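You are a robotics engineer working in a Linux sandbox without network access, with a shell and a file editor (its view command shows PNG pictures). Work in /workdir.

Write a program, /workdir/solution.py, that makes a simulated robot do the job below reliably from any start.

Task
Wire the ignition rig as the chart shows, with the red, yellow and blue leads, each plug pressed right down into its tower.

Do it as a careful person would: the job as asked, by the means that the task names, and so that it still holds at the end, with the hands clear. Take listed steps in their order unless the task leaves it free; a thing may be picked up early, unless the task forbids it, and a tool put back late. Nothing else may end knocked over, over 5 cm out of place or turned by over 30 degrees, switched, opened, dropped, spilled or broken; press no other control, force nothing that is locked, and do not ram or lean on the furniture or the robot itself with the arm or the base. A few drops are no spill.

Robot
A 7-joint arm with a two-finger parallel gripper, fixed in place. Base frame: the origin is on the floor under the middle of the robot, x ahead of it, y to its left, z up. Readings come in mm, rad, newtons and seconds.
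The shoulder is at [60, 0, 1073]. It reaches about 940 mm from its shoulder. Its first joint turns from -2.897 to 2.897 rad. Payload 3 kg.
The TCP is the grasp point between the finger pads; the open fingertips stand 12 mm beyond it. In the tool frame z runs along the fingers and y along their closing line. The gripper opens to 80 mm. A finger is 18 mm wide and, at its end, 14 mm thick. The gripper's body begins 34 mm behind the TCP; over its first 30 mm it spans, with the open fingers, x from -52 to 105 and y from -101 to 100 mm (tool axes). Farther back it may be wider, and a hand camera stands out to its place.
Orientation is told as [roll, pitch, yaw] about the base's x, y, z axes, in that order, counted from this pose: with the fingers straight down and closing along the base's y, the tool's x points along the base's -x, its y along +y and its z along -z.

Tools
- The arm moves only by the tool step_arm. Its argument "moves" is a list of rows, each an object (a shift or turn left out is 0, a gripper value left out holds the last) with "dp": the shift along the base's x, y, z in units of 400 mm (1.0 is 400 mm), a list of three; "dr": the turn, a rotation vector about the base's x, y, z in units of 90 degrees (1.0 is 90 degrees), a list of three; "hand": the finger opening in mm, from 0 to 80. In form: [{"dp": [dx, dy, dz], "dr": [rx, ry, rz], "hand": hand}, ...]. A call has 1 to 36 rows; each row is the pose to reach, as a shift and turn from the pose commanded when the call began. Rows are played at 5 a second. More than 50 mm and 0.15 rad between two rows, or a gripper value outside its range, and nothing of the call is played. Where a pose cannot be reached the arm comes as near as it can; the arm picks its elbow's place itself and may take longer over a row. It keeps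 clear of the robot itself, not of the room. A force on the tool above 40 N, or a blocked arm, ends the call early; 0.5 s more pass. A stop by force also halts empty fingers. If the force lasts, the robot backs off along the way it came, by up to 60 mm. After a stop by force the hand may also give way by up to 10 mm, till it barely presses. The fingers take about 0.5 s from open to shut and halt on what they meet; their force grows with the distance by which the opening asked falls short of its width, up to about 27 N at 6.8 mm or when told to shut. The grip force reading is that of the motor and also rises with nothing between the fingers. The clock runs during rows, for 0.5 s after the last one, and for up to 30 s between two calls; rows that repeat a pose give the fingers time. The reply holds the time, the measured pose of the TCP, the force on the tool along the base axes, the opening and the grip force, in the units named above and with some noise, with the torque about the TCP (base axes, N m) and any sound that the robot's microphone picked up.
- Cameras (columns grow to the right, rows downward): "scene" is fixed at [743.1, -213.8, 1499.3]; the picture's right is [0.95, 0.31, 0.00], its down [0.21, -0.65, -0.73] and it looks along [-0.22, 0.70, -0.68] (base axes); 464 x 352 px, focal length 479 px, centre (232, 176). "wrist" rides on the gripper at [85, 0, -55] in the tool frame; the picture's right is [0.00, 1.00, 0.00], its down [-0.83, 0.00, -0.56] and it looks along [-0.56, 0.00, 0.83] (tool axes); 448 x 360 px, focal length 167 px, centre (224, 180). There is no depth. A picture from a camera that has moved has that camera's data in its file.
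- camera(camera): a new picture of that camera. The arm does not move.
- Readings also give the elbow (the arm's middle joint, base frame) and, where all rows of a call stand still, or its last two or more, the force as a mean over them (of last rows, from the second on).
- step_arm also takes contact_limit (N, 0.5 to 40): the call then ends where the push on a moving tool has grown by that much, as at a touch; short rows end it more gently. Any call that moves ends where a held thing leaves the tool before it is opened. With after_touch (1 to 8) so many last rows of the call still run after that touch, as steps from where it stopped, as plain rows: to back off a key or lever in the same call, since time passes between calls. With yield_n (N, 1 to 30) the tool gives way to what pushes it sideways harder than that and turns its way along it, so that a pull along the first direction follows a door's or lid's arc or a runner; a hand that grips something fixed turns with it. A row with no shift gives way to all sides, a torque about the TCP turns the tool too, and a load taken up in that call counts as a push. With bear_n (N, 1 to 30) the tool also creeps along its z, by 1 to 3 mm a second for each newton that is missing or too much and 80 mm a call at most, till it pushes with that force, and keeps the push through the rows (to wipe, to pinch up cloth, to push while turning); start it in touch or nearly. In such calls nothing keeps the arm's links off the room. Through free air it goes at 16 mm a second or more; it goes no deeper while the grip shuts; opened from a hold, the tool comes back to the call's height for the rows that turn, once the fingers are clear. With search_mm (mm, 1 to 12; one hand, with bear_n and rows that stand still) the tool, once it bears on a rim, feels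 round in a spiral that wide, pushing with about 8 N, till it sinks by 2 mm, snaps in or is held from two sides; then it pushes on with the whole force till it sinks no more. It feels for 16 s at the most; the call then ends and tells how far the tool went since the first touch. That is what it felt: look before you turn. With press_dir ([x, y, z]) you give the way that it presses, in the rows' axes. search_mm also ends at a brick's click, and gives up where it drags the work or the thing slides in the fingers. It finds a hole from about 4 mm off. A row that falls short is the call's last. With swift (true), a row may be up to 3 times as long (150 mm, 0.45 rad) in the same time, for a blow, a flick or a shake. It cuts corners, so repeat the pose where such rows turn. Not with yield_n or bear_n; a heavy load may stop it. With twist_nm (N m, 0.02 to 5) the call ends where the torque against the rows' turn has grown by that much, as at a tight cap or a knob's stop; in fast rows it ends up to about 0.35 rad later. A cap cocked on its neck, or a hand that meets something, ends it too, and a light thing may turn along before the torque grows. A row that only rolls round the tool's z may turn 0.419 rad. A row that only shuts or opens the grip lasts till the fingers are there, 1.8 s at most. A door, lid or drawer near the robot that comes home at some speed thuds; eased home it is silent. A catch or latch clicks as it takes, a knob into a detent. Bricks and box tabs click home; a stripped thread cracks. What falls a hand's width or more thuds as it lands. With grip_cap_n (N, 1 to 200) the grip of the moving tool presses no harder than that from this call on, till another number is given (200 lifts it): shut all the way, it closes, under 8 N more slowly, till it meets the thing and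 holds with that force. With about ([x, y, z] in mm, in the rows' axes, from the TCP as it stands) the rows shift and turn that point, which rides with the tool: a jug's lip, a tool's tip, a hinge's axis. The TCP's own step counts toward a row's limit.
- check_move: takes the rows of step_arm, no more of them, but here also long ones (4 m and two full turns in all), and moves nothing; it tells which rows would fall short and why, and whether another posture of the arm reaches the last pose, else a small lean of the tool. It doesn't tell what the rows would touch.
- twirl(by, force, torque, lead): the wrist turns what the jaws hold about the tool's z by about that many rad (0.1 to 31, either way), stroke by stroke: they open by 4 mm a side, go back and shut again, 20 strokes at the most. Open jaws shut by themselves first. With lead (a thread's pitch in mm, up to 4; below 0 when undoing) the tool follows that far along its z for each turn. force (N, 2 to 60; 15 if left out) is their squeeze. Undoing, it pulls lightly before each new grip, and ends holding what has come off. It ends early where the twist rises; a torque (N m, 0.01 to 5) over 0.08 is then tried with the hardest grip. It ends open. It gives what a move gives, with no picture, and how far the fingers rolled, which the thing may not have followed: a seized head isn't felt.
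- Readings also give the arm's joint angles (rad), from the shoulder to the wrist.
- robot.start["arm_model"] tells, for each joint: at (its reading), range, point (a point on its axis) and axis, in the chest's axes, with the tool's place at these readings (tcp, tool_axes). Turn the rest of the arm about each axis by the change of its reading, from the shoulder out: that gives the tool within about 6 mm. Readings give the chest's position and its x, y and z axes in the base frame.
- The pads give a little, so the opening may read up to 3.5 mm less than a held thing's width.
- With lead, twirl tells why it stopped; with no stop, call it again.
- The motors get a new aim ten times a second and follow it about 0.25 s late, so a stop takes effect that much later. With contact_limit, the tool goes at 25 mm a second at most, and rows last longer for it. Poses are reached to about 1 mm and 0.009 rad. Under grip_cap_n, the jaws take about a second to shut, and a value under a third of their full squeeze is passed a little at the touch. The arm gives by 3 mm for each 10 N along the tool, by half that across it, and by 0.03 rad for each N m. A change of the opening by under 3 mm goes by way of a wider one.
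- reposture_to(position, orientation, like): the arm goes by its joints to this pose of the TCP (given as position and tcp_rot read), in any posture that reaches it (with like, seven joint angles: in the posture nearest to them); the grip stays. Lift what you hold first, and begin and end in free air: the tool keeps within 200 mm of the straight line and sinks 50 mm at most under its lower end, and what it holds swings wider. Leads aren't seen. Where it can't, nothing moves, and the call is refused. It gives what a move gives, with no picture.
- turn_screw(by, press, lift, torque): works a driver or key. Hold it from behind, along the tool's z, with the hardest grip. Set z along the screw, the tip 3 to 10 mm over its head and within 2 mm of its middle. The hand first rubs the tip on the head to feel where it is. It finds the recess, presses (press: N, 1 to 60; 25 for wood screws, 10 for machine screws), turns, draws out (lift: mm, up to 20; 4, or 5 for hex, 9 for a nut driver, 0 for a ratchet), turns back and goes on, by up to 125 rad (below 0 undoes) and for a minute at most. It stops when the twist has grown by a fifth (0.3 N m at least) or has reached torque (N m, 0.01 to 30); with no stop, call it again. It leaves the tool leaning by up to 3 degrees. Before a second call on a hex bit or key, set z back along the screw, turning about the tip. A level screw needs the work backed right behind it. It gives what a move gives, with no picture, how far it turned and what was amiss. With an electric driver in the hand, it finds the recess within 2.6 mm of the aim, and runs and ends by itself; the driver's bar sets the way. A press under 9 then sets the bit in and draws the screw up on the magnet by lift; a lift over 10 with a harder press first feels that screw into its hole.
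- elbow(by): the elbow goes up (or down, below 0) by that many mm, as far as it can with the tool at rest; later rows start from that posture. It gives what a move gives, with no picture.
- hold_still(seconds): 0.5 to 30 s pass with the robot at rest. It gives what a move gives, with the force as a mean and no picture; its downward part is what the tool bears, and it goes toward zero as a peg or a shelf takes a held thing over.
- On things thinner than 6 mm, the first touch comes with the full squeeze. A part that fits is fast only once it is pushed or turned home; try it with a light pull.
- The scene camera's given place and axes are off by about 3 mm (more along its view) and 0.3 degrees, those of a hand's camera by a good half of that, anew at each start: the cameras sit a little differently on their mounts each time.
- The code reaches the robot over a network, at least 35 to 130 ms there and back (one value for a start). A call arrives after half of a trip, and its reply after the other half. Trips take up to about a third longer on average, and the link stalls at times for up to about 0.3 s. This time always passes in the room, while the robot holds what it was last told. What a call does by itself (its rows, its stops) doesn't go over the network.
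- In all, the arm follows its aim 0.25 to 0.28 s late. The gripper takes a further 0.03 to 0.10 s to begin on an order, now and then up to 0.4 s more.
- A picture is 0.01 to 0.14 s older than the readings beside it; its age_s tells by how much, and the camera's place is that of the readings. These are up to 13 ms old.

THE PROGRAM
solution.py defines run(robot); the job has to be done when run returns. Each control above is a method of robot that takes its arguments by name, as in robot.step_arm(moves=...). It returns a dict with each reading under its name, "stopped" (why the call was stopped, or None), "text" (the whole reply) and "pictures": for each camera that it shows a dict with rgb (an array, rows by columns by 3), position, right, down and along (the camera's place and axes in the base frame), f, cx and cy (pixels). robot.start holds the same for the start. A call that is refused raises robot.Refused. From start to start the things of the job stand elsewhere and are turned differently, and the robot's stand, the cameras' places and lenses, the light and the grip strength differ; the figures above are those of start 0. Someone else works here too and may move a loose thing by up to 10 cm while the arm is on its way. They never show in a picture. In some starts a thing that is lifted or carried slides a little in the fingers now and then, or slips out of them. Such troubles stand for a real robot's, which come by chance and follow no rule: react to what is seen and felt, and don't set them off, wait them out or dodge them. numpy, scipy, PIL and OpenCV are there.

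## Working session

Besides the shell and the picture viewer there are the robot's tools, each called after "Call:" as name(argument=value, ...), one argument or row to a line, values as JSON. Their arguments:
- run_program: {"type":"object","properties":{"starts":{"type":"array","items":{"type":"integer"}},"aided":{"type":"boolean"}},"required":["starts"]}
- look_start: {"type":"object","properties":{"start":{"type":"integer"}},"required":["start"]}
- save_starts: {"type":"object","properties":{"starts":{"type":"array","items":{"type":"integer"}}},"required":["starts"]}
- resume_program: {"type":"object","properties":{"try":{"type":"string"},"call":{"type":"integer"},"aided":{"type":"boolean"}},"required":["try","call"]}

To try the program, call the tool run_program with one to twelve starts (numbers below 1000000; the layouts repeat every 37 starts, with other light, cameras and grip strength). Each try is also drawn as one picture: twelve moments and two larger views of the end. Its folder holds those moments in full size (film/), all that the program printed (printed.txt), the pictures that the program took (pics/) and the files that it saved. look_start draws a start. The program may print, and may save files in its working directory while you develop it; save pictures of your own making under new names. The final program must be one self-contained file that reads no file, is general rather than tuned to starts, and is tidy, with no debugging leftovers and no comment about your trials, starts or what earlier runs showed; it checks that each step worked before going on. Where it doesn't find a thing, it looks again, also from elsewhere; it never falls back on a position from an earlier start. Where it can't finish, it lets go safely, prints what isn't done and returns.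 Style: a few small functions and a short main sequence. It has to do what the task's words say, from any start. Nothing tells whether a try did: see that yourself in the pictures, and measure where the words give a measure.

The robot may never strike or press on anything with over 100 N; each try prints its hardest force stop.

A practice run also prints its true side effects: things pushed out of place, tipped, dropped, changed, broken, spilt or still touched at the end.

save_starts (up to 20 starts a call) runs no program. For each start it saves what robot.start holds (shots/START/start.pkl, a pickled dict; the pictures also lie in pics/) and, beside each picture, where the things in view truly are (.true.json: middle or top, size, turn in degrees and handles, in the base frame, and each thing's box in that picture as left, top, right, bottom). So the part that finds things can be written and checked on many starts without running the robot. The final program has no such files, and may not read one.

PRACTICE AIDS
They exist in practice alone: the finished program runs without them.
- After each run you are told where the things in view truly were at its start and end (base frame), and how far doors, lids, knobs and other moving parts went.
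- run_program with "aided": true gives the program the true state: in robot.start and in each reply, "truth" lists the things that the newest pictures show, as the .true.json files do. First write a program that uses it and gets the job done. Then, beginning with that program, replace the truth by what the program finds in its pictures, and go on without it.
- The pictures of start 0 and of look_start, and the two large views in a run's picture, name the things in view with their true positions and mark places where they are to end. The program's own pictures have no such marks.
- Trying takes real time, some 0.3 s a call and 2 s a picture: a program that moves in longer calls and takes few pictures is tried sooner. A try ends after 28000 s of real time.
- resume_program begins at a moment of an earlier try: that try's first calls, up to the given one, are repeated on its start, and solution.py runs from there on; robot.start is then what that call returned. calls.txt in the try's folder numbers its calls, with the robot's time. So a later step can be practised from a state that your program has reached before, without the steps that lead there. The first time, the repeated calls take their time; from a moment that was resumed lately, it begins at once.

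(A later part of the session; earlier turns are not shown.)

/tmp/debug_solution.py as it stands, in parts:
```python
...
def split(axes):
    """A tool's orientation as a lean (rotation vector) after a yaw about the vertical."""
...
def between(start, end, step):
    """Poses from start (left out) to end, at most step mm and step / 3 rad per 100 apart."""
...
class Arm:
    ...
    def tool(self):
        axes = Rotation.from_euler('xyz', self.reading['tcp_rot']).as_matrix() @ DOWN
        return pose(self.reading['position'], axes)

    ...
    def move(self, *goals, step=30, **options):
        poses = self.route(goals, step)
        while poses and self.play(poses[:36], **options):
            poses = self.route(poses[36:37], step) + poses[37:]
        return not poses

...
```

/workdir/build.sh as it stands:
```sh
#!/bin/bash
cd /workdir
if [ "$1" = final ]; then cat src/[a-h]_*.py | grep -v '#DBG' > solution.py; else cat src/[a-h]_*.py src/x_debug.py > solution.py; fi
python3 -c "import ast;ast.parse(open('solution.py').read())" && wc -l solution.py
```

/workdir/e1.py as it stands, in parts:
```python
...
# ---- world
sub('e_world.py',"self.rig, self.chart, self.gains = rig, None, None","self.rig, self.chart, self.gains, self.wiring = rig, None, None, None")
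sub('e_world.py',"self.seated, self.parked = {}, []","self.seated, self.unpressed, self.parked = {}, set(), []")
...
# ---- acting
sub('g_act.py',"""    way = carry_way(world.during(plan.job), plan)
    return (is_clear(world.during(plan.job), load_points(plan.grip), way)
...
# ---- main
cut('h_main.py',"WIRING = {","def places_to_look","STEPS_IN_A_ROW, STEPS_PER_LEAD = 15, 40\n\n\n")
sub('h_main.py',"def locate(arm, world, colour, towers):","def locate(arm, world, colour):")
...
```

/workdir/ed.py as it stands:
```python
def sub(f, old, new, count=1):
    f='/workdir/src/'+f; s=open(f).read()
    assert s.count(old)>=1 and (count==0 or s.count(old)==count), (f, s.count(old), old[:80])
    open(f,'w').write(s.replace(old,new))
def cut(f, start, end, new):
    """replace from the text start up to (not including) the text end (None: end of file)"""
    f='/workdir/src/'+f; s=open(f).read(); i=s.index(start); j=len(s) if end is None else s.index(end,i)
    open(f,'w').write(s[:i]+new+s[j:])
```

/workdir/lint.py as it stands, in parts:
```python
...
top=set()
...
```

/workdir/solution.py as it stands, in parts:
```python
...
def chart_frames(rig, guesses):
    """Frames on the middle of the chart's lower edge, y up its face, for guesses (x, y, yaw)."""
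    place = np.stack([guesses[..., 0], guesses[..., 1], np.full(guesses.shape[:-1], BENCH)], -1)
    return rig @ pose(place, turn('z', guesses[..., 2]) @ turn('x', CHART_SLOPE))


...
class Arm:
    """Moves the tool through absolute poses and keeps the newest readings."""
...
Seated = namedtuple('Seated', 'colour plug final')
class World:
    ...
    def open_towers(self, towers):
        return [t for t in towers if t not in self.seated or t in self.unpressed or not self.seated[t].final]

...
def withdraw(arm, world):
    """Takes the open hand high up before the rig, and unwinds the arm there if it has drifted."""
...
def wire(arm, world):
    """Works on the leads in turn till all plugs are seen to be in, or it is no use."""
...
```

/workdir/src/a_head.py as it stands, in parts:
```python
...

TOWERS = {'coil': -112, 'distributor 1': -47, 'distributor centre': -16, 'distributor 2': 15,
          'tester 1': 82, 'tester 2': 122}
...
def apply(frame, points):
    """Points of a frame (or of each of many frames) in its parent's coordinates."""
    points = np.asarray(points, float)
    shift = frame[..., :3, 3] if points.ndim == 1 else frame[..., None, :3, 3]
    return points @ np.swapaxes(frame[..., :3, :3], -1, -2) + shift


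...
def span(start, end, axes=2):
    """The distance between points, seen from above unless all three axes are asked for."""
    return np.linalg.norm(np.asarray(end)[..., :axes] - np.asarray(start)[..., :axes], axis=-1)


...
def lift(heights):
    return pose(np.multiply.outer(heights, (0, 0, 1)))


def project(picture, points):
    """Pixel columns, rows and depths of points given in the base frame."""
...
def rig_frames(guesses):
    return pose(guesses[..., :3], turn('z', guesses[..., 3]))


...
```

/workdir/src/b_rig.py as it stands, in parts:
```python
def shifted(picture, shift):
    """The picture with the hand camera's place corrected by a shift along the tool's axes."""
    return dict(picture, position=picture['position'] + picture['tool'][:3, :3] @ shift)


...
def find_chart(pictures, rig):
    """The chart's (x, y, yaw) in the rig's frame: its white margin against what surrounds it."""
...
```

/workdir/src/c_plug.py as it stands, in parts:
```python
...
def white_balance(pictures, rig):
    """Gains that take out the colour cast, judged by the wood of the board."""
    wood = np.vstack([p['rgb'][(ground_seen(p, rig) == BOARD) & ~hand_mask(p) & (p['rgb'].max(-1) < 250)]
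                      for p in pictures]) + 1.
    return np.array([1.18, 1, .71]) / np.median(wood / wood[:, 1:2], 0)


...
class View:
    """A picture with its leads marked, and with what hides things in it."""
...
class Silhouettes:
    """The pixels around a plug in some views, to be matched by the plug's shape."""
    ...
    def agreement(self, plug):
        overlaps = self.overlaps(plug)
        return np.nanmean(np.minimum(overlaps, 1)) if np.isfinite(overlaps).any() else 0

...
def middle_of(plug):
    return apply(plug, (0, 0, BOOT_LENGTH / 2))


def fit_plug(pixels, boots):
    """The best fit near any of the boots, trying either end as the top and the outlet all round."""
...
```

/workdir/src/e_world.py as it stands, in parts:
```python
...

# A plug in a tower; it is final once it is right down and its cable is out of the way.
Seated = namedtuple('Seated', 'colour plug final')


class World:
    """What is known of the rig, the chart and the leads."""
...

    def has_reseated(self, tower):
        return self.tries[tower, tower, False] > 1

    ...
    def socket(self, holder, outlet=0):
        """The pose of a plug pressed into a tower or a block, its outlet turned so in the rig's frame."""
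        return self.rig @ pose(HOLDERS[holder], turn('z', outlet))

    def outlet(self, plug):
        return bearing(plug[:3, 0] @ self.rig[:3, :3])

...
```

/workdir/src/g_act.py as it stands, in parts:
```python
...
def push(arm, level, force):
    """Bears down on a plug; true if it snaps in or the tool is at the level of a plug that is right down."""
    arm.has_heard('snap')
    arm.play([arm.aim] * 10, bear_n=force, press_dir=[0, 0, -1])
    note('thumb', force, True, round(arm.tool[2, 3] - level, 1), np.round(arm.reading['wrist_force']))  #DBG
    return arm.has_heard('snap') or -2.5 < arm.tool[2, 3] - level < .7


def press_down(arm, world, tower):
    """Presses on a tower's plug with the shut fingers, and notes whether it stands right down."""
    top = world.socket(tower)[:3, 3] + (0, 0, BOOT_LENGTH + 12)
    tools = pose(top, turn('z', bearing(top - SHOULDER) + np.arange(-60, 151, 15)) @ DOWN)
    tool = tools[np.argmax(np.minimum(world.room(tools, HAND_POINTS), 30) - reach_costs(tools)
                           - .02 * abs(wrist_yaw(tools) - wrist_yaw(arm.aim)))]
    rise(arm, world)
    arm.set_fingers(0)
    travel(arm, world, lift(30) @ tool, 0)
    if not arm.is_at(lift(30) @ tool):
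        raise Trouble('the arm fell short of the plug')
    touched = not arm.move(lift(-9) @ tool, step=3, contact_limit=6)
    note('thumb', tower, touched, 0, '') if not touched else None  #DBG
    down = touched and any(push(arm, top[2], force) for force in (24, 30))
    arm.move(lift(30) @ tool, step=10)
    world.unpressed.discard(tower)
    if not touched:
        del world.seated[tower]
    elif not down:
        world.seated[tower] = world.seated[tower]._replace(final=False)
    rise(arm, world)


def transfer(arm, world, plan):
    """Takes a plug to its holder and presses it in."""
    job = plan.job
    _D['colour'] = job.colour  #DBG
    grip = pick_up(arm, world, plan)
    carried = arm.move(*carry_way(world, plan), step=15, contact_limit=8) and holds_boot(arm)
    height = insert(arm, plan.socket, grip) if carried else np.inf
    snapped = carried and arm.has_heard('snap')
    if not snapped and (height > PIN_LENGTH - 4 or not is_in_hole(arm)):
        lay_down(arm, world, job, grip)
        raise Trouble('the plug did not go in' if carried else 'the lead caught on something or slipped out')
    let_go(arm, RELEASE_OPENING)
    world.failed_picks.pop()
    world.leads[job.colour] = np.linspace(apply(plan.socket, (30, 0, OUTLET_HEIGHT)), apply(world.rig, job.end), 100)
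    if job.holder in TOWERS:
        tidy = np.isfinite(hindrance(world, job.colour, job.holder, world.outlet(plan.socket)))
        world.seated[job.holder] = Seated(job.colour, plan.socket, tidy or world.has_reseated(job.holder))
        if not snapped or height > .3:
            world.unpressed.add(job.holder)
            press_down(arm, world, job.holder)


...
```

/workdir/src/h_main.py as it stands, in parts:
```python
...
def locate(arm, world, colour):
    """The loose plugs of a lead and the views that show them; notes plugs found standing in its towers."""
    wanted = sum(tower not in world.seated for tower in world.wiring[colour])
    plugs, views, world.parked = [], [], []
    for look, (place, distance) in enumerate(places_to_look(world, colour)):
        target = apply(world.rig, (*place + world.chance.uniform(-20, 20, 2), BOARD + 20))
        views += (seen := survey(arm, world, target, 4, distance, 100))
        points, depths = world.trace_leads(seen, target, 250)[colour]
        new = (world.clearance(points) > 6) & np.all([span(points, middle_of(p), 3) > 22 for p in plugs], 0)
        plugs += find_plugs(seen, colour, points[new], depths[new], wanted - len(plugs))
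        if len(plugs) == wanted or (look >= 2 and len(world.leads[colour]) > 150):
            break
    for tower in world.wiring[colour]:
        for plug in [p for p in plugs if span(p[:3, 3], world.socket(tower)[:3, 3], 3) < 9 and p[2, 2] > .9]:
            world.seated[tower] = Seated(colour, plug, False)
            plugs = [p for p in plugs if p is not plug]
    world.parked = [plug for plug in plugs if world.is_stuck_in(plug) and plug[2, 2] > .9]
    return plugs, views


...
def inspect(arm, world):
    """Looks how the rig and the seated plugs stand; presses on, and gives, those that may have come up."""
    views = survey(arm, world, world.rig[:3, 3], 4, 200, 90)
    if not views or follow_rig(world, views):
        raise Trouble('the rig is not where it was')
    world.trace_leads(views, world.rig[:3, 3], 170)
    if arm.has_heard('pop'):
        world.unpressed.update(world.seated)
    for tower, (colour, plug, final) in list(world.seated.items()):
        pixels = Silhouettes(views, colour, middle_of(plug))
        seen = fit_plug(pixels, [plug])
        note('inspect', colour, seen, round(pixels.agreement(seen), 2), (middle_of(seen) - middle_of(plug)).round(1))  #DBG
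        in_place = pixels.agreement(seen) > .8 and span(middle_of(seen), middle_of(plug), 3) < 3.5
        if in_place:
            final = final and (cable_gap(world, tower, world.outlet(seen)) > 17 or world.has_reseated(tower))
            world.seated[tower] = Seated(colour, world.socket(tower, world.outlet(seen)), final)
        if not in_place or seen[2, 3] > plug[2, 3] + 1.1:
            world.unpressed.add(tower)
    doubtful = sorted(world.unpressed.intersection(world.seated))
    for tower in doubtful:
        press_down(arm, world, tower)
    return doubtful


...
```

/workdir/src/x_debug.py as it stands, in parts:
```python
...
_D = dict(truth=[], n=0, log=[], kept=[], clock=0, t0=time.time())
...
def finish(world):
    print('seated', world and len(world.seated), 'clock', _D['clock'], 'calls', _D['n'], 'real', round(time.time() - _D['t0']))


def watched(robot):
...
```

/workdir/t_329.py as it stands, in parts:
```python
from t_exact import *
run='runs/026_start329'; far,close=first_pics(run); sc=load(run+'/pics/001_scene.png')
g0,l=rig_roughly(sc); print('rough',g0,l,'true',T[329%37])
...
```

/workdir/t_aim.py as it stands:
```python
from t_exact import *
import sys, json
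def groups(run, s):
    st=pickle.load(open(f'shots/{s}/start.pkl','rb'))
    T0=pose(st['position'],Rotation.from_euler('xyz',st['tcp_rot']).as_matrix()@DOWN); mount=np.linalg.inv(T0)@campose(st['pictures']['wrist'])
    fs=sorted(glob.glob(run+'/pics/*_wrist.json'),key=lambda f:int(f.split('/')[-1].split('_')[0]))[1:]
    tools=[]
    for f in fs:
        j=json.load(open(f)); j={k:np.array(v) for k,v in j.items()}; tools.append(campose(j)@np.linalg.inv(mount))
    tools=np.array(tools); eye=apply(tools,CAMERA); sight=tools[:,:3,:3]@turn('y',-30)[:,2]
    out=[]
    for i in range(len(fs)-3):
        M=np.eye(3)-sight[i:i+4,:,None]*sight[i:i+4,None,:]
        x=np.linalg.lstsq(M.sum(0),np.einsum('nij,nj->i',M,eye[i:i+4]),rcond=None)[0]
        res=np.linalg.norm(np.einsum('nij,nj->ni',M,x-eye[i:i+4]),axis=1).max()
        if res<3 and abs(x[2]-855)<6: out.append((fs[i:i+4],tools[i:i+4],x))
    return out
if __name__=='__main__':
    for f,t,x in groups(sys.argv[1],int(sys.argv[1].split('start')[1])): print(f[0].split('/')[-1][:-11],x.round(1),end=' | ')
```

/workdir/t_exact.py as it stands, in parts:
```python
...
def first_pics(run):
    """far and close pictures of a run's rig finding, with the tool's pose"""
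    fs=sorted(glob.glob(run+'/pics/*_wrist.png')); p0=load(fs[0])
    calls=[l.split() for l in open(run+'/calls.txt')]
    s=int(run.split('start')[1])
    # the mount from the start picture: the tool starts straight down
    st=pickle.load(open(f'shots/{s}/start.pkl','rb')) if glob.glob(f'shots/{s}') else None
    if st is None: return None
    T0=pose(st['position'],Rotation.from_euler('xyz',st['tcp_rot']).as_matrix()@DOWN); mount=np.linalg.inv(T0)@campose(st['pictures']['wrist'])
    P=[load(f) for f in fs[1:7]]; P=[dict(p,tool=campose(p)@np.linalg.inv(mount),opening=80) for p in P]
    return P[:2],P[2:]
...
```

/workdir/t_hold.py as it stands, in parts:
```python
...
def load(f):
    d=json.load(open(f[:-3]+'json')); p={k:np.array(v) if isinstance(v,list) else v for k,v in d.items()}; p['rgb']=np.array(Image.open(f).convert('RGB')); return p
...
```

```bash
cd /workdir; cat > t_329b.py <<'EOF'
from t_aim import *
run='runs/026_start329'; far,close=first_pics(run)
sh=np.array([1.5,.07,-2.16]); rig=rig_frames(np.array([553.3,492.2,854.5,-44.7]))
gains=white_balance(far+close,rig)
gs=groups(run,329)
def one(k):
    fs,tools,x=gs[k]
    views=[View(shifted(dict(load(f.replace('.json','.png')),tool=t,opening=80),sh),rig,gains) for f,t in zip(fs,tools)]
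    w=World(rig); s=fs[0].split('/')[-1][:-11]
    for tower,colour,o in (('distributor centre','red',83),('distributor 1','yellow',-94)):
        plug=w.socket(tower,o); px=Silhouettes(views,colour,middle_of(plug)); seen=fit_plug(px,[plug])
        s+=f" | {colour} agr {px.agreement(seen):.2f} d {(middle_of(seen)-middle_of(plug)).round(1)} dz {seen[2,3]-plug[2,3]:.1f} out {w.outlet(seen):.0f}"
    return s
if __name__=='__main__':
    from multiprocessing import Pool
    ks=[k for k,g in enumerate(gs) if 1040<int(g[0][0].split('/')[-1][:-11])<1460 or 1770<int(g[0][0].split('/')[-1][:-11])<2320]
    for s in Pool(2).map(one,ks): print(s)
EOF
timeout 570 python3 t_329b.py
```

```text
1045 | red agr 1.00 d [ 0.9  0.5 -1.2] dz -1.1 out 90 | yellow agr 0.97 d [ 0.5 -0.4  1.3] dz 1.3 out -121
1106 | red agr 1.00 d [ 2.5 -0.1 -1.7] dz -1.5 out 87 | yellow agr 0.97 d [-0.  -1.3  1.5] dz 1.6 out -131
1160 | red agr 1.00 d [ 2.3  0.1 -1.8] dz -1.6 out 87 | yellow agr 0.98 d [ 0.1 -0.   1.3] dz 1.3 out -134
1226 | red agr 1.00 d [ 2.   0.1 -1.6] dz -1.4 out 86 | yellow agr 0.95 d [-0.2 -1.   0.5] dz 0.5 out -123
1279 | red agr 1.00 d [ 2.3 -0.2 -1.7] dz -1.4 out 86 | yellow agr 0.96 d [-0.2 -0.9  0.2] dz 0.3 out -122
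1333 | red agr 1.00 d [ 2.   0.  -1.6] dz -1.4 out 86 | yellow agr 0.96 d [-0.6 -1.1 -0.1] dz -0.1 out -121
1393 | red agr 1.00 d [ 2.3  0.4 -1.8] dz -1.7 out 85 | yellow agr 0.97 d [1.2 0.6 1.1] dz 1.1 out -102
1421 | red agr 1.00 d [ 2.2  0.6 -1.9] dz -1.7 out 85 | yellow agr 0.98 d [1.1 0.7 1. ] dz 1.0 out -104
1448 | red agr 1.00 d [ 2.3  0.6 -1.9] dz -1.7 out 84 | yellow agr 0.97 d [1.1 0.6 1.1] dz 1.1 out -104
1778 | red agr 1.00 d [ 2.1  0.6 -2. ] dz -1.8 out 85 | yellow agr 0.98 d [1.2 0.6 1. ] dz 1.0 out -104
1833 | red agr 1.00 d [ 2.1  0.5 -1.9] dz -1.8 out 85 | yellow agr 0.98 d [0.9 1.  1.1] dz 1.1 out -102
1894 | red agr 1.00 d [ 1.8  0.6 -1.3] dz -1.3 out 83 | yellow agr 0.95 d [-0.7  0.4  1.1] dz 1.1 out -115
1939 | red agr 1.00 d [ 2.1  1.3 -1.8] dz -1.8 out 83 | yellow agr 0.95 d [-0.   0.3  1.9] dz 1.9 out -117
1993 | red agr 0.99 d [ 1.6  0.8 -0.9] dz -0.9 out 84 | yellow agr 0.97 d [1.  0.5 0.4] dz 0.5 out -100
2038 | red agr 1.00 d [ 1.7  0.5 -0.8] dz -0.8 out 84 | yellow agr 0.98 d [1.  0.6 0.6] dz 0.6 out -100
2083 | red agr 1.00 d [ 1.1  0.3 -0.6] dz -0.6 out 83 | yellow agr 0.97 d [0.7 0.5 0.6] dz 0.6 out -100
2127 | red agr 1.00 d [ 1.9  0.2 -0.4] dz -0.4 out 81 | yellow agr 0.97 d [1.3 0.4 0.8] dz 0.9 out -99
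2190 | red agr 0.99 d [ 3.2  1.7 -2.4] dz -2.4 out 81 | yellow agr 0.96 d [0.9 0.8 0.6] dz 0.6 out -98
2226 | red agr 0.99 d [ 1.9 -0.  -0.5] dz -0.5 out 86 | yellow agr 0.97 d [0.7 0.4 0.7] dz 0.7 out -99
2254 | red agr 0.99 d [ 1.2 -0.4 -0.1] dz -0.1 out 86 | yellow agr 0.97 d [0.6 0.1 0.5] dz 0.5 out -101
2281 | red agr 1.00 d [ 1.9  0.  -0.7] dz -0.6 out 86 | yellow agr 0.97 d [0.7 0.4 0.6] dz 0.6 out -98
2309 | red agr 0.99 d [ 1.8 -0.2 -0.1] dz -0.1 out 87 | yellow agr 0.96 d [ 0.1 -0.2  1.2] dz 1.3 out -116
```

```bash
cd /workdir; cat > t_329c.py <<'EOF'
from t_aim import *
run='runs/026_start329'; rig=rig_frames(np.array([553.3,492.2,854.5,-44.7]))
gs={g[0][0].split('/')[-1][:-11]:g for g in groups(run,329)}
ims=[]
for k in ('1333','1393','2190','2226'):
    for f in gs[k][0]:
        p=load(f.replace('.json','.png')); c,r,d=project(p,apply(rig,(-20,0,20)))
        im=cv2.getRectSubPix(p['rgb'],(110,80),(float(c),float(r))); im=cv2.resize(im,None,fx=3,fy=3,interpolation=cv2.INTER_CUBIC)
        cv2.putText(im,k,(4,16),0,.6,(255,255,255),2); ims.append(im)
G(ims,4,'v/b329.png')
EOF
python3 t_329c.py; ls runs/026_start329/pics | grep png | sed 's/_wrist.png//' | sort -n | awk '$1>=2120 && $1<=2260' | tr '\n' ' '
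```

```text
2127 2130 2133 2137 2149 2152 2155 2158 2161 2164 2167 2170 2173 2190 2193 2196 2199 2211 2214 2217 2220 2226 2229 2232 2235 2238 2242 2245 2248 2254 2257 2260 
```

View /workdir/v/b329.png

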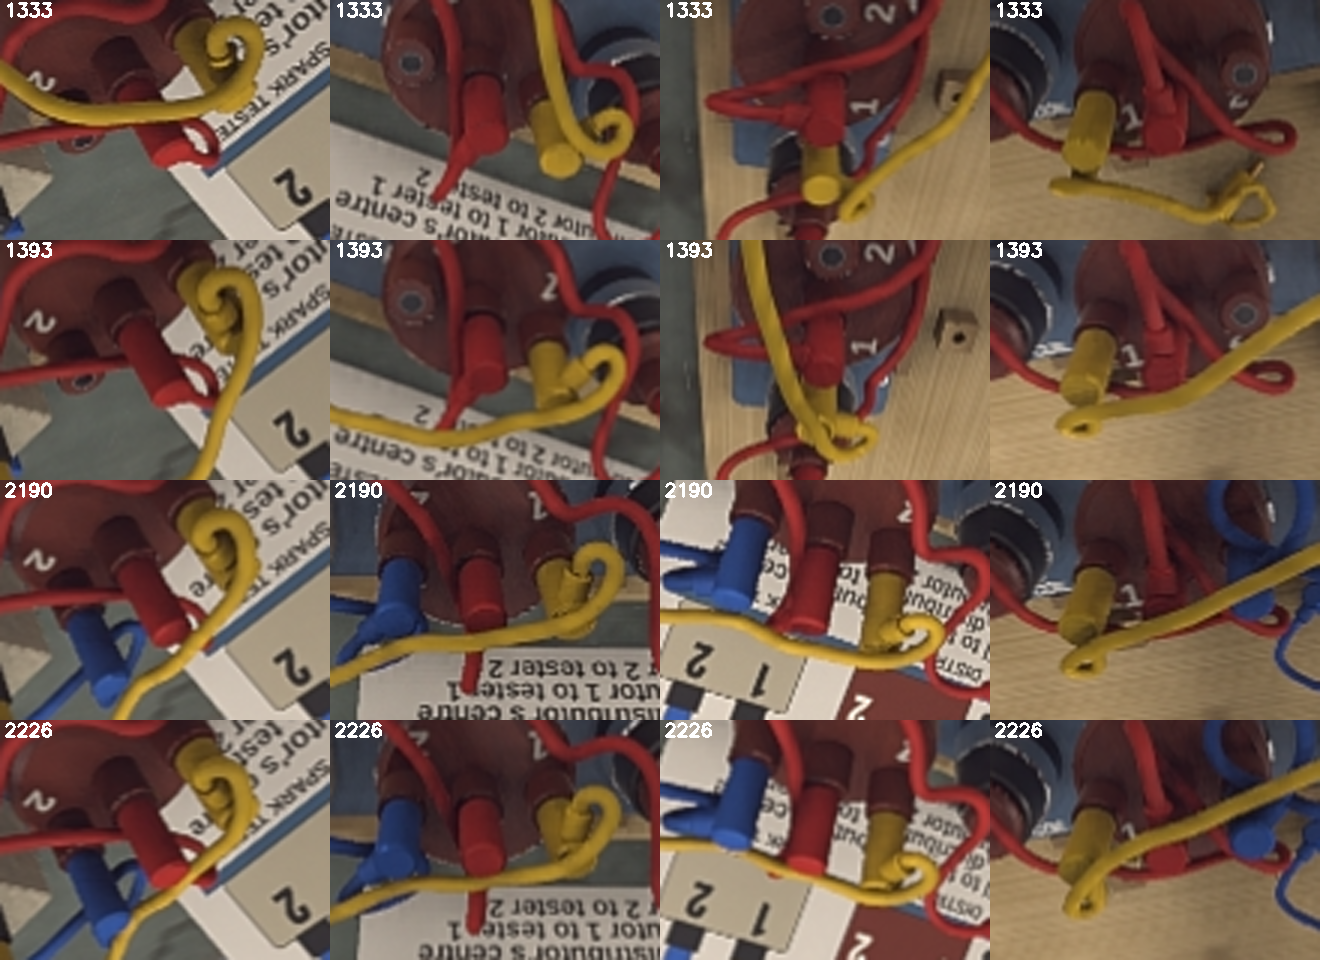

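```bash
cd /workdir; cp -r src src_old7; cat > /tmp/e.py <<'EOF'
from ed import *
sub('g_act.py', '''def press_down(arm, world, tower):
    """Presses on a tower's plug with the shut fingers, and notes whether it stands right down."""
''', '''def press_down(arm, world, tower, seems_down):
    """Presses on a tower's plug with the shut fingers, and notes whether it stands right down.

    If they stop far above a plug that was heard or seen to be down, a cable lies between.
    """
''')
sub('g_act.py', '''    down = touched and any(push(arm, top[2], force) for force in (24, 30))
    arm.move(lift(30) @ tool, step=10)
    world.unpressed.discard(tower)
    if not touched:
        del world.seated[tower]
    elif not down:
        world.seated[tower] = world.seated[tower]._replace(final=False)
''', '''    down = touched and any(push(arm, top[2], force) for force in (24, 30))
    down = down or (seems_down and arm.tool[2, 3] > top[2] + 3.5)
    arm.move(lift(30) @ tool, step=10)
    world.note_press(tower, touched, down)
''')
sub('g_act.py', "            press_down(arm, world, job.holder)\n", "            press_down(arm, world, job.holder, snapped)\n")
sub('e_world.py', '''    def has_reseated(self, tower):
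''', '''    def is_full(self):
        return len(self.seated) == len(TOWERS)

    def note_press(self, tower, touched, down):
        """Once all towers are filled, no cable is in the way any more: then it only counts that a plug is down."""
        self.unpressed.discard(tower)
        if touched:
            seated = self.seated[tower]
            self.seated[tower] = seated._replace(final=down and (seated.final or self.is_full()))
        else:
            del self.seated[tower]

    def has_reseated(self, tower):
''')
sub('h_main.py', '''        world.unpressed.update(world.seated)
    for tower''', '''        world.unpressed.update(world.seated)
    seems_down = {}
    for tower''')
sub('h_main.py', '''        in_place = pixels.agreement(seen) > .8 and span(middle_of(seen), middle_of(plug), 3) < 3.5
        if in_place:
''', '''        off = span(middle_of(seen), middle_of(plug), 3) if pixels.agreement(seen) > .8 else np.inf
        high = seen[2, 3] - world.rig[2, 3]
        seems_down[tower] = off < 6 and high < 2.5
        if off < 3.5:
''')
sub('h_main.py', '''        if not in_place or seen[2, 3] > plug[2, 3] + 1.1:
''', '''        if off >= 3.5 or high > 1.1 or (world.is_full() and not final):
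''')
sub('h_main.py', "        press_down(arm, world, tower)\n", "        press_down(arm, world, tower, seems_down[tower])\n")
EOF
PYTHONPATH=. python3 /tmp/e.py; sed -n '/^def inspect/,/^def wire/p' src/h_main.py
cat > t_329d.py <<'EOF'
from t_exact import *
run='runs/026_start329'; far,close=first_pics(run); sc=load(run+'/pics/001_scene.png')
rig=rig_frames(np.array([553.3,492.2,854.5,-44.7]))
print('gains',white_balance(far+close,rig).tolist(),'chart',find_chart([sc]+far,rig).tolist())
idx=sorted({int(f.split('/')[-1].split('_')[0]) for f in glob.glob(run+'/pics/*.png')})[1:]
cams=[int(l.split()[0]) for l in open(run+'/calls.txt') if l.split()[-1]=='camera']
print(len(idx),len(cams),dict((i,c) for i,c in zip(idx,cams) if i in (1333,1393,2190)))
EOF
python3 t_329d.py
```

```text
def inspect(arm, world):
    """Looks how the rig and the seated plugs stand; presses on, and gives, those that may have come up."""
    views = survey(arm, world, world.rig[:3, 3], 4, 200, 90)
    if not views or follow_rig(world, views):
        raise Trouble('the rig is not where it was')
    world.trace_leads(views, world.rig[:3, 3], 170)
    if arm.has_heard('pop'):
        world.unpressed.update(world.seated)
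    seems_down = {}
    for tower, (colour, plug, final) in list(world.seated.items()):
        pixels = Silhouettes(views, colour, middle_of(plug))
        seen = fit_plug(pixels, [plug])
        note('inspect', colour, seen, round(pixels.agreement(seen), 2), (middle_of(seen) - middle_of(plug)).round(1))  #DBG
        off = span(middle_of(seen), middle_of(plug), 3) if pixels.agreement(seen) > .8 else np.inf
        high = seen[2, 3] - world.rig[2, 3]
        seems_down[tower] = off < 6 and high < 2.5
        if off < 3.5:
            final = final and (cable_gap(world, tower, world.outlet(seen)) > 17 or world.has_reseated(tower))
            world.seated[tower] = Seated(colour, world.socket(tower, world.outlet(seen)), final)
        if off >= 3.5 or high > 1.1 or (world.is_full() and not final):
            world.unpressed.add(tower)
    doubtful = sorted(world.unpressed.intersection(world.seated))
    for tower in doubtful:
        press_down(arm, world, tower, seems_down[tower])
    return doubtful


def wire(arm, world):
gains [0.9861428571428571, 1.0, 0.9817283950617284] chart [-147.0, 126.0, 0.0]
828 828 {1333: 1266, 1393: 1326, 2190: 2115}
```

```bash
cd /workdir; ./build.sh; sed -n 2108,2116p runs/026_start329/calls.txt; cat >> solution.py <<'EOF'


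def run(robot):
    robot = watched(robot)
    arm = Arm(robot)
    world = World(rig_frames(np.array([553.3, 492.2, 854.5, -44.7])))
    _D['rig'] = world.rig
    arm.camera_shift = np.array([1.5, .07, -2.16])
    world.chart = chart_frames(world.rig, np.array([-147., 126, 0]))
    world.gains = np.array([.986, 1, .982])
    world.wiring = {'red': ['coil', 'distributor centre'], 'yellow': ['distributor 1', 'tester 1'], 'blue': ['distributor 2', 'tester 2']}
    for tower, colour, outlet in (('coil', 'red', 93), ('distributor centre', 'red', 83), ('distributor 1', 'yellow', -98), ('tester 1', 'yellow', -127), ('distributor 2', 'blue', 41)):
        world.seated[tower] = Seated(colour, world.socket(tower, outlet), True)
    world.unpressed.update(['distributor 1', 'distributor centre'])
    global STEPS_IN_ALL
    STEPS_IN_ALL = 10
    wire(arm, world)
    for tower in world.open_towers(TOWERS):
        print(f'Not done: the plug for {tower} is not seated.')
    withdraw(arm, world)
    finish(world)
EOF
python3 -c "import ast;ast.parse(open('solution.py').read())"
```

```text
1671 solution.py
2108 4573.8 s step_arm
2109 4582.4 s step_arm
2110 4583.2 s step_arm
2111 4586.0 s step_arm
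2112 4588.6 s reposture_to
2113 4589.5 s step_arm
2114 4593.9 s step_arm
2115 4593.9 s camera
2116 4594.7 s step_arm
```

Call:
resume_program(
  try="026_start329",
  call=2114,
  aided=false,
)

```text
start 329: the program ran to its end; ended at 5197 s after 303 calls; force stops 0; side effects: none; picture: runs/028_start329/film.png
truly, at the start (base frame, mm): red lead middle [348.0, 631.0, 771.0]; red plug middle [412.0, 708.0, 778.0], turned -59.0 degrees; red plug middle [405.0, 648.0, 782.0], turned -135.0 degrees; yellow lead middle [497.0, 437.0, 768.0]; yellow plug middle [347.0, 464.0, 769.0], turned 29.0 degrees; yellow plug middle [581.0, 348.0, 770.0], turned 23.0 degrees; blue lead middle [742.0, 381.0, 767.0]; blue plug middle [743.0, 444.0, 765.0], turned -169.0 degrees; blue plug middle [831.0, 368.0, 761.0], turned 72.0 degrees; ignition rig middle [554.0, 492.0, 804.0], turned -45.0 degrees; ignition board middle [501.0, 439.0, 756.0], turned -45.0 degrees
truly, at the end (base frame, mm): red lead middle [524.0, 517.0, 856.0]; red plug middle [477.0, 576.0, 864.0], turned 47.0 degrees; red plug middle [545.0, 508.0, 864.0], turned 50.0 degrees; yellow lead middle [582.0, 463.0, 893.0]; yellow plug middle [517.0, 524.0, 864.0], turned -135.0 degrees; yellow plug middle [607.0, 435.0, 864.0], turned -173.0 degrees; blue lead middle [558.0, 429.0, 851.0]; blue plug middle [526.0, 392.0, 773.0], turned 175.0 degrees; blue plug middle [569.0, 482.0, 864.0], turned -2.0 degrees; ignition rig middle [554.0, 493.0, 804.0], turned -45.0 degrees; ignition board middle [501.0, 439.0, 756.0], turned -45.0 degrees
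Trying again: the yellow lead can not be taken.
Trying again: the yellow lead can not be taken.
Trying again: the yellow lead can not be taken.
Trying again: the yellow lead can not be taken.
Trying again: the yellow lead can not be taken.
Trying again: the yellow lead can not be taken.
Trying again: the yellow lead can not be taken.
Trying again: the yellow lead can not be taken.
Trying again: the yellow lead can not be taken.
Trying again: the yellow lead can not be taken.
Not done: the plug for distributor 1 is not seated.
Not done: the plug for tester 2 is not seated.
seated 5 clock 5197.4 calls 303 real 2457
```

```bash
cd /workdir; cp solution.py harness_329.py; cp final_024.py solution.py; ls runs/028_start329; grep -v '^[0-9]* cand' runs/028_start329/log.txt | cut -c1-170 | head -70
```

```text
calls.txt
film
film.png
kept.pkl
log.txt
pics
printed.txt
solution.py
3 joints [ 0.6  0.   0.2  2.  -0.   1.1 -0.5]
15 follow [1.  0.5 0.  0. ] 0.52 0.55
15 inspect red at [-112.    5.   10.] tilt 1 1.0 [ 0.3  0.8 -0.4]
15 inspect red at [-13.   8.   8.] tilt 5 0.99 [ 3.3  1.6 -2.4]
15 inspect yellow at [-48.  -3.  10.] tilt 3 0.96 [0.9 0.7 0.5]
15 inspect yellow at [79. -4. 10.] tilt 2 0.92 [-0.4  0.3 -0.3]
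15 inspect blue at [19.  5. 10.] tilt 1 1.0 [2.  0.9 0.1]
20    ! in row 11: limit [] [ 0. -0.  2.]
21 thumb 24 True 3.5 [-2. -4. 24.]
22 thumb 30 True 3.4 [-3. -3. 30.]
28    ! in row 11: limit [] [0. 0. 2.]
29 thumb 24 True 3.8 [ 1.  1. 23.]
30 thumb 30 True -0.1 [ 6.  4. 26.]
44 options [] 52 0
44 TROUBLE the yellow lead can not be taken
47 joints [ 0.4  0.   0.4  2.  -0.   1.1 -0.5]
59 follow [0.5 0.5 0.  0. ] 0.52 0.53
59 inspect red at [-113.    5.   10.] tilt 1 1.0 [ 0.2  0.8 -0.3]
59 inspect red at [-14.   5.  10.] tilt 4 1.0 [1.3 0.4 0.3]
59 inspect yellow at [-48.  -3.  10.] tilt 3 0.97 [0.2 0.7 0.6]
59 inspect yellow at [80. -3.  9.] tilt 3 0.93 [ 0.1  0.7 -0.5]
59 inspect blue at [19.  4. 10.] tilt 1 0.96 [ 1.   0.7 -0. ]
71 options [] 53 0
71 TROUBLE the yellow lead can not be taken
74 joints [ 0.3  0.   0.5  2.  -0.   1.1 -0.5]
75 unwound [ 0.5  0.   0.2  2.  -0.   1.1 -0.5]
87 follow [0.5 0.  0.  0. ] 0.54 0.54
87 inspect red at [-112.    5.   10.] tilt 1 0.99 [ 0.3  0.8 -0.3]
87 inspect red at [-14.   6.   9.] tilt 3 1.0 [ 1.7  0.5 -0.7]
87 inspect yellow at [-48.  -4.  10.] tilt 4 0.97 [0.  0.4 0.5]
87 inspect yellow at [80. -3.  9.] tilt 3 0.93 [-0.   0.6 -0.5]
87 inspect blue at [19.  4. 10.] tilt 1 0.97 [ 0.7  0.5 -0.2]
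99 options [] 50 0
99 TROUBLE the yellow lead can not be taken
102 joints [ 0.4  0.   0.3  2.  -0.   1.1 -0.5]
114 follow [0.5 0.5 0.  0. ] 0.52 0.55
114 inspect red at [-112.    5.   10.] tilt 1 0.99 [ 0.3  0.8 -0.3]
114 inspect red at [-12.  -1.  25.] tilt 176 0.98 [1.6 0.8 0.8]
114 inspect yellow at [-48.  -4.  10.] tilt 4 0.97 [0.1 0.4 0.7]
114 inspect yellow at [80. -3.  9.] tilt 4 0.93 [ 0.2  0.7 -0.8]
114 inspect blue at [18.  4. 10.] tilt 1 0.96 [0.7 0.5 0.2]
119    ! in row 12: limit [] [-0.  0.  2.]
120 thumb 24 True 1.8 [ 4.  2. 24.]
121 thumb 30 True -0.1 [ 5.  2. 29.]
135 options [] 50 0
135 TROUBLE the yellow lead can not be taken
138 joints [ 0.4  0.   0.4  2.  -0.   1.1 -0.5]
150 follow [0.5 0.5 0.  0. ] 0.52 0.52
150 inspect red at [-113.    5.   10.] tilt 1 0.99 [-0.   0.8 -0.3]
150 inspect red at [-15.   5.  10.] tilt 2 0.99 [ 1.3 -0.5  0.1]
150 inspect yellow at [-48.  -3.  10.] tilt 2 0.99 [0.5 0.7 0.5]
150 inspect yellow at [79. -3.  9.] tilt 2 0.95 [-0.5  0.6 -0.5]
150 inspect blue at [19.  3. 10.] tilt 1 0.93 [ 0.8 -0.6 -0.1]
162 options [] 52 0
162 TROUBLE the yellow lead can not be taken
165 joints [ 0.2  0.   0.6  2.  -0.   1.1 -0.5]
166 unwound [ 0.6  0.   0.2  2.  -0.   1.1 -0.5]
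178 follow [0.5 0.  0.  0. ] 0.53 0.53
178 inspect red at [-113.    5.   10.] tilt 1 1.0 [ 0.1  0.7 -0.4]
178 inspect red at [-16.   5.  10.] tilt 2 0.99 [ 0.8 -0.1 -0.3]
178 inspect yellow at [-48.  -3.  10.] tilt 2 0.97 [0.5 0.9 0.5]
178 inspect yellow at [79. -3.  9.] tilt 2 0.93 [-0.2  0.5 -0.7]
178 inspect blue at [19.  4. 10.] tilt 1 0.98 [0.8 0.1 0.5]
190 options [] 55 0
190 TROUBLE the yellow lead can not be taken
193 joints [-1.  -0.2  1.7  2.   0.2  1.2 -0.7]
194 unwound [ 0.7  0.   0.1  2.   0.   1.1 -0.5]
206 follow [0.5 0.  0.  0. ] 0.51 0.52
206 inspect red at [-112.    5.   10.] tilt 1 0.99 [ 0.2  0.5 -0.2]
206 inspect red at [-16.   6.  10.] tilt 4 1.0 [ 1.4  0.2 -0.6]
```

```bash
cd /workdir; python3 - <<'EOF'
import glob,re,collections
H=collections.Counter()
for f in sorted(glob.glob('runs/0*/log.txt')):
    L=open(f).read().split('\n')
    for i,l in enumerate(L):
        m=re.match(r'(\d+) thumb (.*?) (True|False) (-?[\d.]+)',l)
        if not m or m.group(3)=='False': continue
        h=float(m.group(4)); snap=any('snap' in x and abs(int(x.split()[0])-int(m.group(1)))<=1 for x in L[max(0,i-3):i+1] if x.split())
        H[round(h*2)/2,snap]+=1
        if h>.6: print(f.split('/')[1],l[:80],'SNAP' if snap else '')
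print(sorted(H.items()))
EOF
grep -c snap runs/017_start10[0-5]/log.txt; grep -h "pop" runs/01[78]*/log.txt | cut -c1-150 | head -8; grep -n "thumb\|snap\|search" runs/018_start113/log.txt | cut -c1-140 | head -40
```

```text
013_start24 480 thumb distributor 1 True 3.7 [-4. -1. 22.] 
013_start27 194 thumb distributor 1 True 3.9 [-2.  1. 22.] 
013_start27 290 thumb distributor 1 True 4.1 [-6. -1. 24.] 
013_start27 577 thumb tester 2 True 3.1 [-1. -2. 18.] 
014_start20 403 thumb distributor 2 True 2.9 [-2. -3. 20.] 
014_start8 299 thumb distributor 2 True 6.0 [-2. -3. 25.] 
015_start6 167 thumb tester 1 True 1.3 [-4.  3. 22.] 
016_start34 64 thumb distributor centre True 1.4 [-4. -0. 24.] 
017_start102 403 thumb distributor 2 True 4.2 [-3. -1. 24.] 
017_start102 423 thumb distributor 2 True 2.2 [-2. -1. 23.] 
018_start113 304 thumb tester 1 True 1.9 [-4. -3. 20.] 
018_start113 481 thumb distributor 2 True 6.3 [ 2. -1. 22.] 
018_start113 503 thumb distributor 2 True 3.3 [-3. -3. 23.] 
018_start118 421 thumb tester 1 True 5.2 [-2.  2. 23.] 
018_start118 444 thumb tester 1 True 1.0 [-5. -1. 20.] SNAP
018_start129 239 thumb distributor 1 True 2.2 [-4. -2. 22.] 
018_start133 574 thumb tester 2 True 3.1 [-0. -2. 20.] 
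028_start329 21 thumb 24 True 3.5 [-2. -4. 24.] 
028_start329 22 thumb 30 True 3.4 [-3. -3. 30.] 
028_start329 29 thumb 24 True 3.8 [ 1.  1. 23.] 
028_start329 120 thumb 24 True 1.8 [ 4.  2. 24.] 
[((-5.5, True), 1), ((-5.0, True), 1), ((-4.5, False), 2), ((-3.5, False), 3), ((-3.0, False), 2), ((-2.5, True), 1), ((-2.0, False), 1), ((-1.0, True), 5), ((-0.5, False), 18), ((-0.5, True), 41), ((0.0, False), 11), ((0.0, True), 39), ((0.5, False), 2), ((0.5, True), 8), ((1.0, True), 1), ((1.5, False), 2), ((2.0, False), 4), ((3.0, False), 3), ((3.5, False), 4), ((4.0, False), 4), ((5.0, False), 1), ((6.0, False), 1), ((6.5, False), 1)]
runs/017_start100/log.txt:7
runs/017_start101/log.txt:6
runs/017_start102/log.txt:7
runs/017_start103/log.txt:6
runs/017_start104/log.txt:6
runs/017_start105/log.txt:6
228    !  ['heard: pop'] [ 0.  0. -0.]
506    !  ['heard: pop'] [ 1. -0. -1.]
493    !  ['heard: pop'] [ 0. -0. -0.]
906    !  ['heard: pop'] [ 0. -0.  0.]
328    !  ['heard: pop'] [2. 0. 0.]
404    !  ['heard: pop'] [-1. -0.  0.]
692    !  ['heard: pop'] [ 1. -1. -0.]
465    !  ['heard: pop'] [-2.  1. -2.]
18:70 search [ 1.7  3.7 12.7] [ 1.  0. -0.]
36:124 search [ 1.7 -0.4  3.7] [-1.  1. -1.]
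41:135    !  ['heard: snap'] [-1. -6. 24.]
42:135 thumb coil True -0.3 [-1. -6. 24.]
55:186    ! in row 6: it sank and bears again, or is held from two sides ['heard: snap'] [ 2.  2. -1.]
56:186 search [-2.4  0.2 -0.7] [ 2.  2. -1.]
73:238 search [-1.4 -0.4 -1.1] [-0.  0.  1.]
93:293 search [-0.7 -7.6  3.1] [ 0. -1.  0.]
98:304 thumb tester 1 True 1.9 [-4. -3. 20.]
114:356    ! in row 6: it sank and bears again, or is held from two sides ['heard: snap'] [-0.  0.  0.]
115:356 search [ 0.3 -0.   7.9] [-0.  0.  0.]
117:364 thumb distributor 1 True -0.4 [-4. -7. 25.]
136:415 search [-0.6 -0.2  0.4] [-2. -0.  2.]
158:470 search [ 5.9 -1.2  6. ] [-0.  0.  1.]
163:481 thumb distributor 2 True 6.3 [ 2. -1. 22.]
172:503 thumb distributor 2 True 3.3 [-3. -3. 23.]
182:541    ! in row 6: it sank and bears again, or is held from two sides ['heard: snap'] [-1. -1.  0.]
183:541 search [-1.5 -0.8 -0.9] [-1. -1.  0.]
200:592    ! in row 6: it sank and bears again, or is held from two sides ['heard: snap'] [0. 1. 1.]
201:592 search [ 1.   0.7 -1. ] [0. 1. 1.]
202:593    !  ['heard: snap'] [ 1. -1.  1.]
```

```bash
cd /workdir; cp src_old7/*.py src/; cat > /tmp/e.py <<'EOF'
from ed import *
sub('e_world.py', '''# A plug in a tower; it is final once it is right down and its cable is out of the way.
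Seated = namedtuple('Seated', 'colour plug final')
''', '''# A plug in a tower. It is final once it is right down and its cable is out of the way, and latched
# from when it is heard or felt to be right down until a pop is heard.
Seated = namedtuple('Seated', 'colour plug final latched', defaults=(False, False))
''')
sub('e_world.py', '''    def has_reseated(self, tower):
''', '''    def is_full(self):
        return len(self.seated) == len(TOWERS)

    def note_press(self, tower, touched, down):
        """Once all towers are filled no cable is in the way any more, and it only counts that a plug is down."""
        self.unpressed.discard(tower)
        if touched:
            seated = self.seated[tower]
            self.seated[tower] = seated._replace(final=down and (seated.final or self.is_full()), latched=down)
        else:
            del self.seated[tower]

    def has_reseated(self, tower):
''')
sub('g_act.py', '''    """Presses on a tower's plug with the shut fingers, and notes whether it stands right down."""
''', '''    """Presses on a tower's plug with the shut fingers, and notes whether it stands right down.

    Over a latched plug they may stop short by the thickness of a cable that lies on it.
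    """
''')
sub('g_act.py', '''    arm.move(lift(30) @ tool, step=10)
    world.unpressed.discard(tower)
    if not touched:
        del world.seated[tower]
    elif not down:
        world.seated[tower] = world.seated[tower]._replace(final=False)
''', '''    down = down or (world.seated[tower].latched and 0 < arm.tool[2, 3] - top[2] < 7)
    arm.move(lift(30) @ tool, step=10)
    world.note_press(tower, touched, down)
''')
sub('g_act.py', "Seated(job.colour, plan.socket, tidy or world.has_reseated(job.holder))", "Seated(job.colour, plan.socket, tidy or world.has_reseated(job.holder), snapped)")
sub('h_main.py', "Seated(colour, plug, False)", "Seated(colour, plug)")
sub('h_main.py', '''        world.unpressed.update(world.seated)
    for tower, (colour, plug, final) in list(world.seated.items()):
''', '''        world.unpressed.update(world.seated)
        world.seated = {tower: seated._replace(latched=False) for tower, seated in world.seated.items()}
    for tower, (colour, plug, final, latched) in list(world.seated.items()):
''')
sub('h_main.py', "Seated(colour, world.socket(tower, world.outlet(seen)), final)", "Seated(colour, world.socket(tower, world.outlet(seen)), final, latched)")
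sub('h_main.py', "        if not in_place or seen[2, 3] > plug[2, 3] + 1.1:\n", "        if not in_place or seen[2, 3] > plug[2, 3] + 1.1 or (world.is_full() and not final):\n")
EOF
PYTHONPATH=. python3 /tmp/e.py; grep -n "in world.seated.values()\|in world.seated.items()\|in self.seated" src/[a-h]*.py
./build.sh final; python3 lint.py; diff solution.py final_024.py; cp solution.py final_029.py
./build.sh; sed -n '/^def run(robot):$/,$p' harness_329.py | awk 'BEGIN{n=0} /^def run\(robot\):$/{n++} n==2' | sed 's/world.socket(tower, outlet), True)/world.socket(tower, outlet), True, True)/' > /tmp/h.py; (echo; echo; cat /tmp/h.py) >> solution.py; tail -22 solution.py; python3 -c "import ast;ast.parse(open('solution.py').read())"
```

```text
src/e_world.py:42:        world.seated = {name: other for name, other in self.seated.items() if span(other.plug[:3, 3], plug[:3, 3]) > 10}
src/e_world.py:47:        return [t for t in towers if t not in self.seated or t in self.unpressed or not self.seated[t].final]
src/e_world.py:81:                 for plug in [seated.plug for seated in self.seated.values()] + self.parked
src/e_world.py:273:        for tower, seated in world.seated.items():
src/e_world.py:288:    world.seated = {tower: seated._replace(plug=shift @ seated.plug) for tower, seated in world.seated.items()}
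src/f_plan.py:90:    for name, other in world.seated.items():
src/h_main.py:88:        world.seated = {tower: seated._replace(latched=False) for tower, seated in world.seated.items()}
1565 solution.py
unused top ['run']
unused methods ['run']
undefined x in top
undefined y in top
undefined name in top
undefined top in top
undefined z in top
long []
functions 154 longest [(26, 'plans'), (24, 'pull_clear'), (22, 'layings'), (22, 'inspect'), (22, 'follow_rig'), (22, 'find_rig'), (20, 'rig_exactly'), (20, 'press_down')]
blank runs [] inner []
[]
659,661c659,660
< # A plug in a tower. It is final once it is right down and its cable is out of the way, and latched
< # from when it is heard or felt to be right down until a pop is heard.
< Seated = namedtuple('Seated', 'colour plug final latched', defaults=(False, False))
---
> # A plug in a tower; it is final once it is right down and its cable is out of the way.
> Seated = namedtuple('Seated', 'colour plug final')
684,695d682
<     def is_full(self):
<         return len(self.seated) == len(TOWERS)
< 
<     def note_press(self, tower, touched, down):
<         """Once all towers are filled no cable is in the way any more, and it only counts that a plug is down."""
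<         self.unpressed.discard(tower)
<         if touched:
<             seated = self.seated[tower]
<             self.seated[tower] = seated._replace(final=down and (seated.final or self.is_full()), latched=down)
<         else:
<             del self.seated[tower]
< 
1373,1376c1360
<     """Presses on a tower's plug with the shut fingers, and notes whether it stands right down.
< 
<     Over a latched plug they may stop short by the thickness of a cable that lies on it.
<     """
---
>     """Presses on a tower's plug with the shut fingers, and notes whether it stands right down."""
1388d1371
<     down = down or (world.seated[tower].latched and 0 < arm.tool[2, 3] - top[2] < 7)
1390c1373,1377
<     world.note_press(tower, touched, down)
---
>     world.unpressed.discard(tower)
>     if not touched:
>         del world.seated[tower]
>     elif not down:
>         world.seated[tower] = world.seated[tower]._replace(final=False)
1409c1396
<         world.seated[job.holder] = Seated(job.colour, plan.socket, tidy or world.has_reseated(job.holder), snapped)
---
>         world.seated[job.holder] = Seated(job.colour, plan.socket, tidy or world.has_reseated(job.holder))
1471c1458
<             world.seated[tower] = Seated(colour, plug)
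---
>             world.seated[tower] = Seated(colour, plug, False)
1522,1523c1509
<         world.seated = {tower: seated._replace(latched=False) for tower, seated in world.seated.items()}
<     for tower, (colour, plug, final, latched) in list(world.seated.items()):
---
>     for tower, (colour, plug, final) in list(world.seated.items()):
1529,1530c1515,1516
<             world.seated[tower] = Seated(colour, world.socket(tower, world.outlet(seen)), final, latched)
<         if not in_place or seen[2, 3] > plug[2, 3] + 1.1 or (world.is_full() and not final):
---
>             world.seated[tower] = Seated(colour, world.socket(tower, world.outlet(seen)), final)
>         if not in_place or seen[2, 3] > plug[2, 3] + 1.1:
1670 solution.py
    return Watched()


def run(robot):
    robot = watched(robot)
    arm = Arm(robot)
    world = World(rig_frames(np.array([553.3, 492.2, 854.5, -44.7])))
    _D['rig'] = world.rig
    arm.camera_shift = np.array([1.5, .07, -2.16])
    world.chart = chart_frames(world.rig, np.array([-147., 126, 0]))
    world.gains = np.array([.986, 1, .982])
    world.wiring = {'red': ['coil', 'distributor centre'], 'yellow': ['distributor 1', 'tester 1'], 'blue': ['distributor 2', 'tester 2']}
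    for tower, colour, outlet in (('coil', 'red', 93), ('distributor centre', 'red', 83), ('distributor 1', 'yellow', -98), ('tester 1', 'yellow', -127), ('distributor 2', 'blue', 41)):
        world.seated[tower] = Seated(colour, world.socket(tower, outlet), True, True)
    world.unpressed.update(['distributor 1', 'distributor centre'])
    global STEPS_IN_ALL
    STEPS_IN_ALL = 10
    wire(arm, world)
    for tower in world.open_towers(TOWERS):
        print(f'Not done: the plug for {tower} is not seated.')
    withdraw(arm, world)
    finish(world)
```

Call:
resume_program(
  try="026_start329",
  call=2114,
  aided=false,
)

```text
start 329: the program ran to its end; ended at 5708 s after 508 calls; force stops 1, the hardest at 40 N; side effects: none; picture: runs/029_start329/film.png
truly, at the start (base frame, mm): red lead middle [348.0, 631.0, 771.0]; red plug middle [412.0, 708.0, 778.0], turned -59.0 degrees; red plug middle [405.0, 648.0, 782.0], turned -135.0 degrees; yellow lead middle [497.0, 437.0, 768.0]; yellow plug middle [347.0, 464.0, 769.0], turned 29.0 degrees; yellow plug middle [581.0, 348.0, 770.0], turned 23.0 degrees; blue lead middle [742.0, 381.0, 767.0]; blue plug middle [743.0, 444.0, 765.0], turned -169.0 degrees; blue plug middle [831.0, 368.0, 761.0], turned 72.0 degrees; ignition rig middle [554.0, 492.0, 804.0], turned -45.0 degrees; ignition board middle [501.0, 439.0, 756.0], turned -45.0 degrees
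truly, at the end (base frame, mm): red lead middle [528.0, 519.0, 858.0]; red plug middle [477.0, 576.0, 864.0], turned 48.0 degrees; red plug middle [545.0, 509.0, 864.0], turned 57.0 degrees; yellow lead middle [587.0, 472.0, 886.0]; yellow plug middle [517.0, 523.0, 864.0], turned -129.0 degrees; yellow plug middle [607.0, 434.0, 864.0], turned -166.0 degrees; blue lead middle [587.0, 435.0, 874.0]; blue plug middle [638.0, 411.0, 864.0], turned 120.0 degrees; blue plug middle [569.0, 482.0, 864.0], turned -10.0 degrees; ignition rig middle [554.0, 493.0, 804.0], turned -45.0 degrees; ignition board middle [501.0, 439.0, 756.0], turned -45.0 degrees
Trying again: the plug did not come with the fingers.
Trying again: the lead is not between the fingers.
Trying again: the fingers met something beside the lead.
Trying again: the fingers met something beside the lead.
Trying again: the fingers met something beside the lead.
seated 6 clock 5708.1 calls 508 real 1002
```

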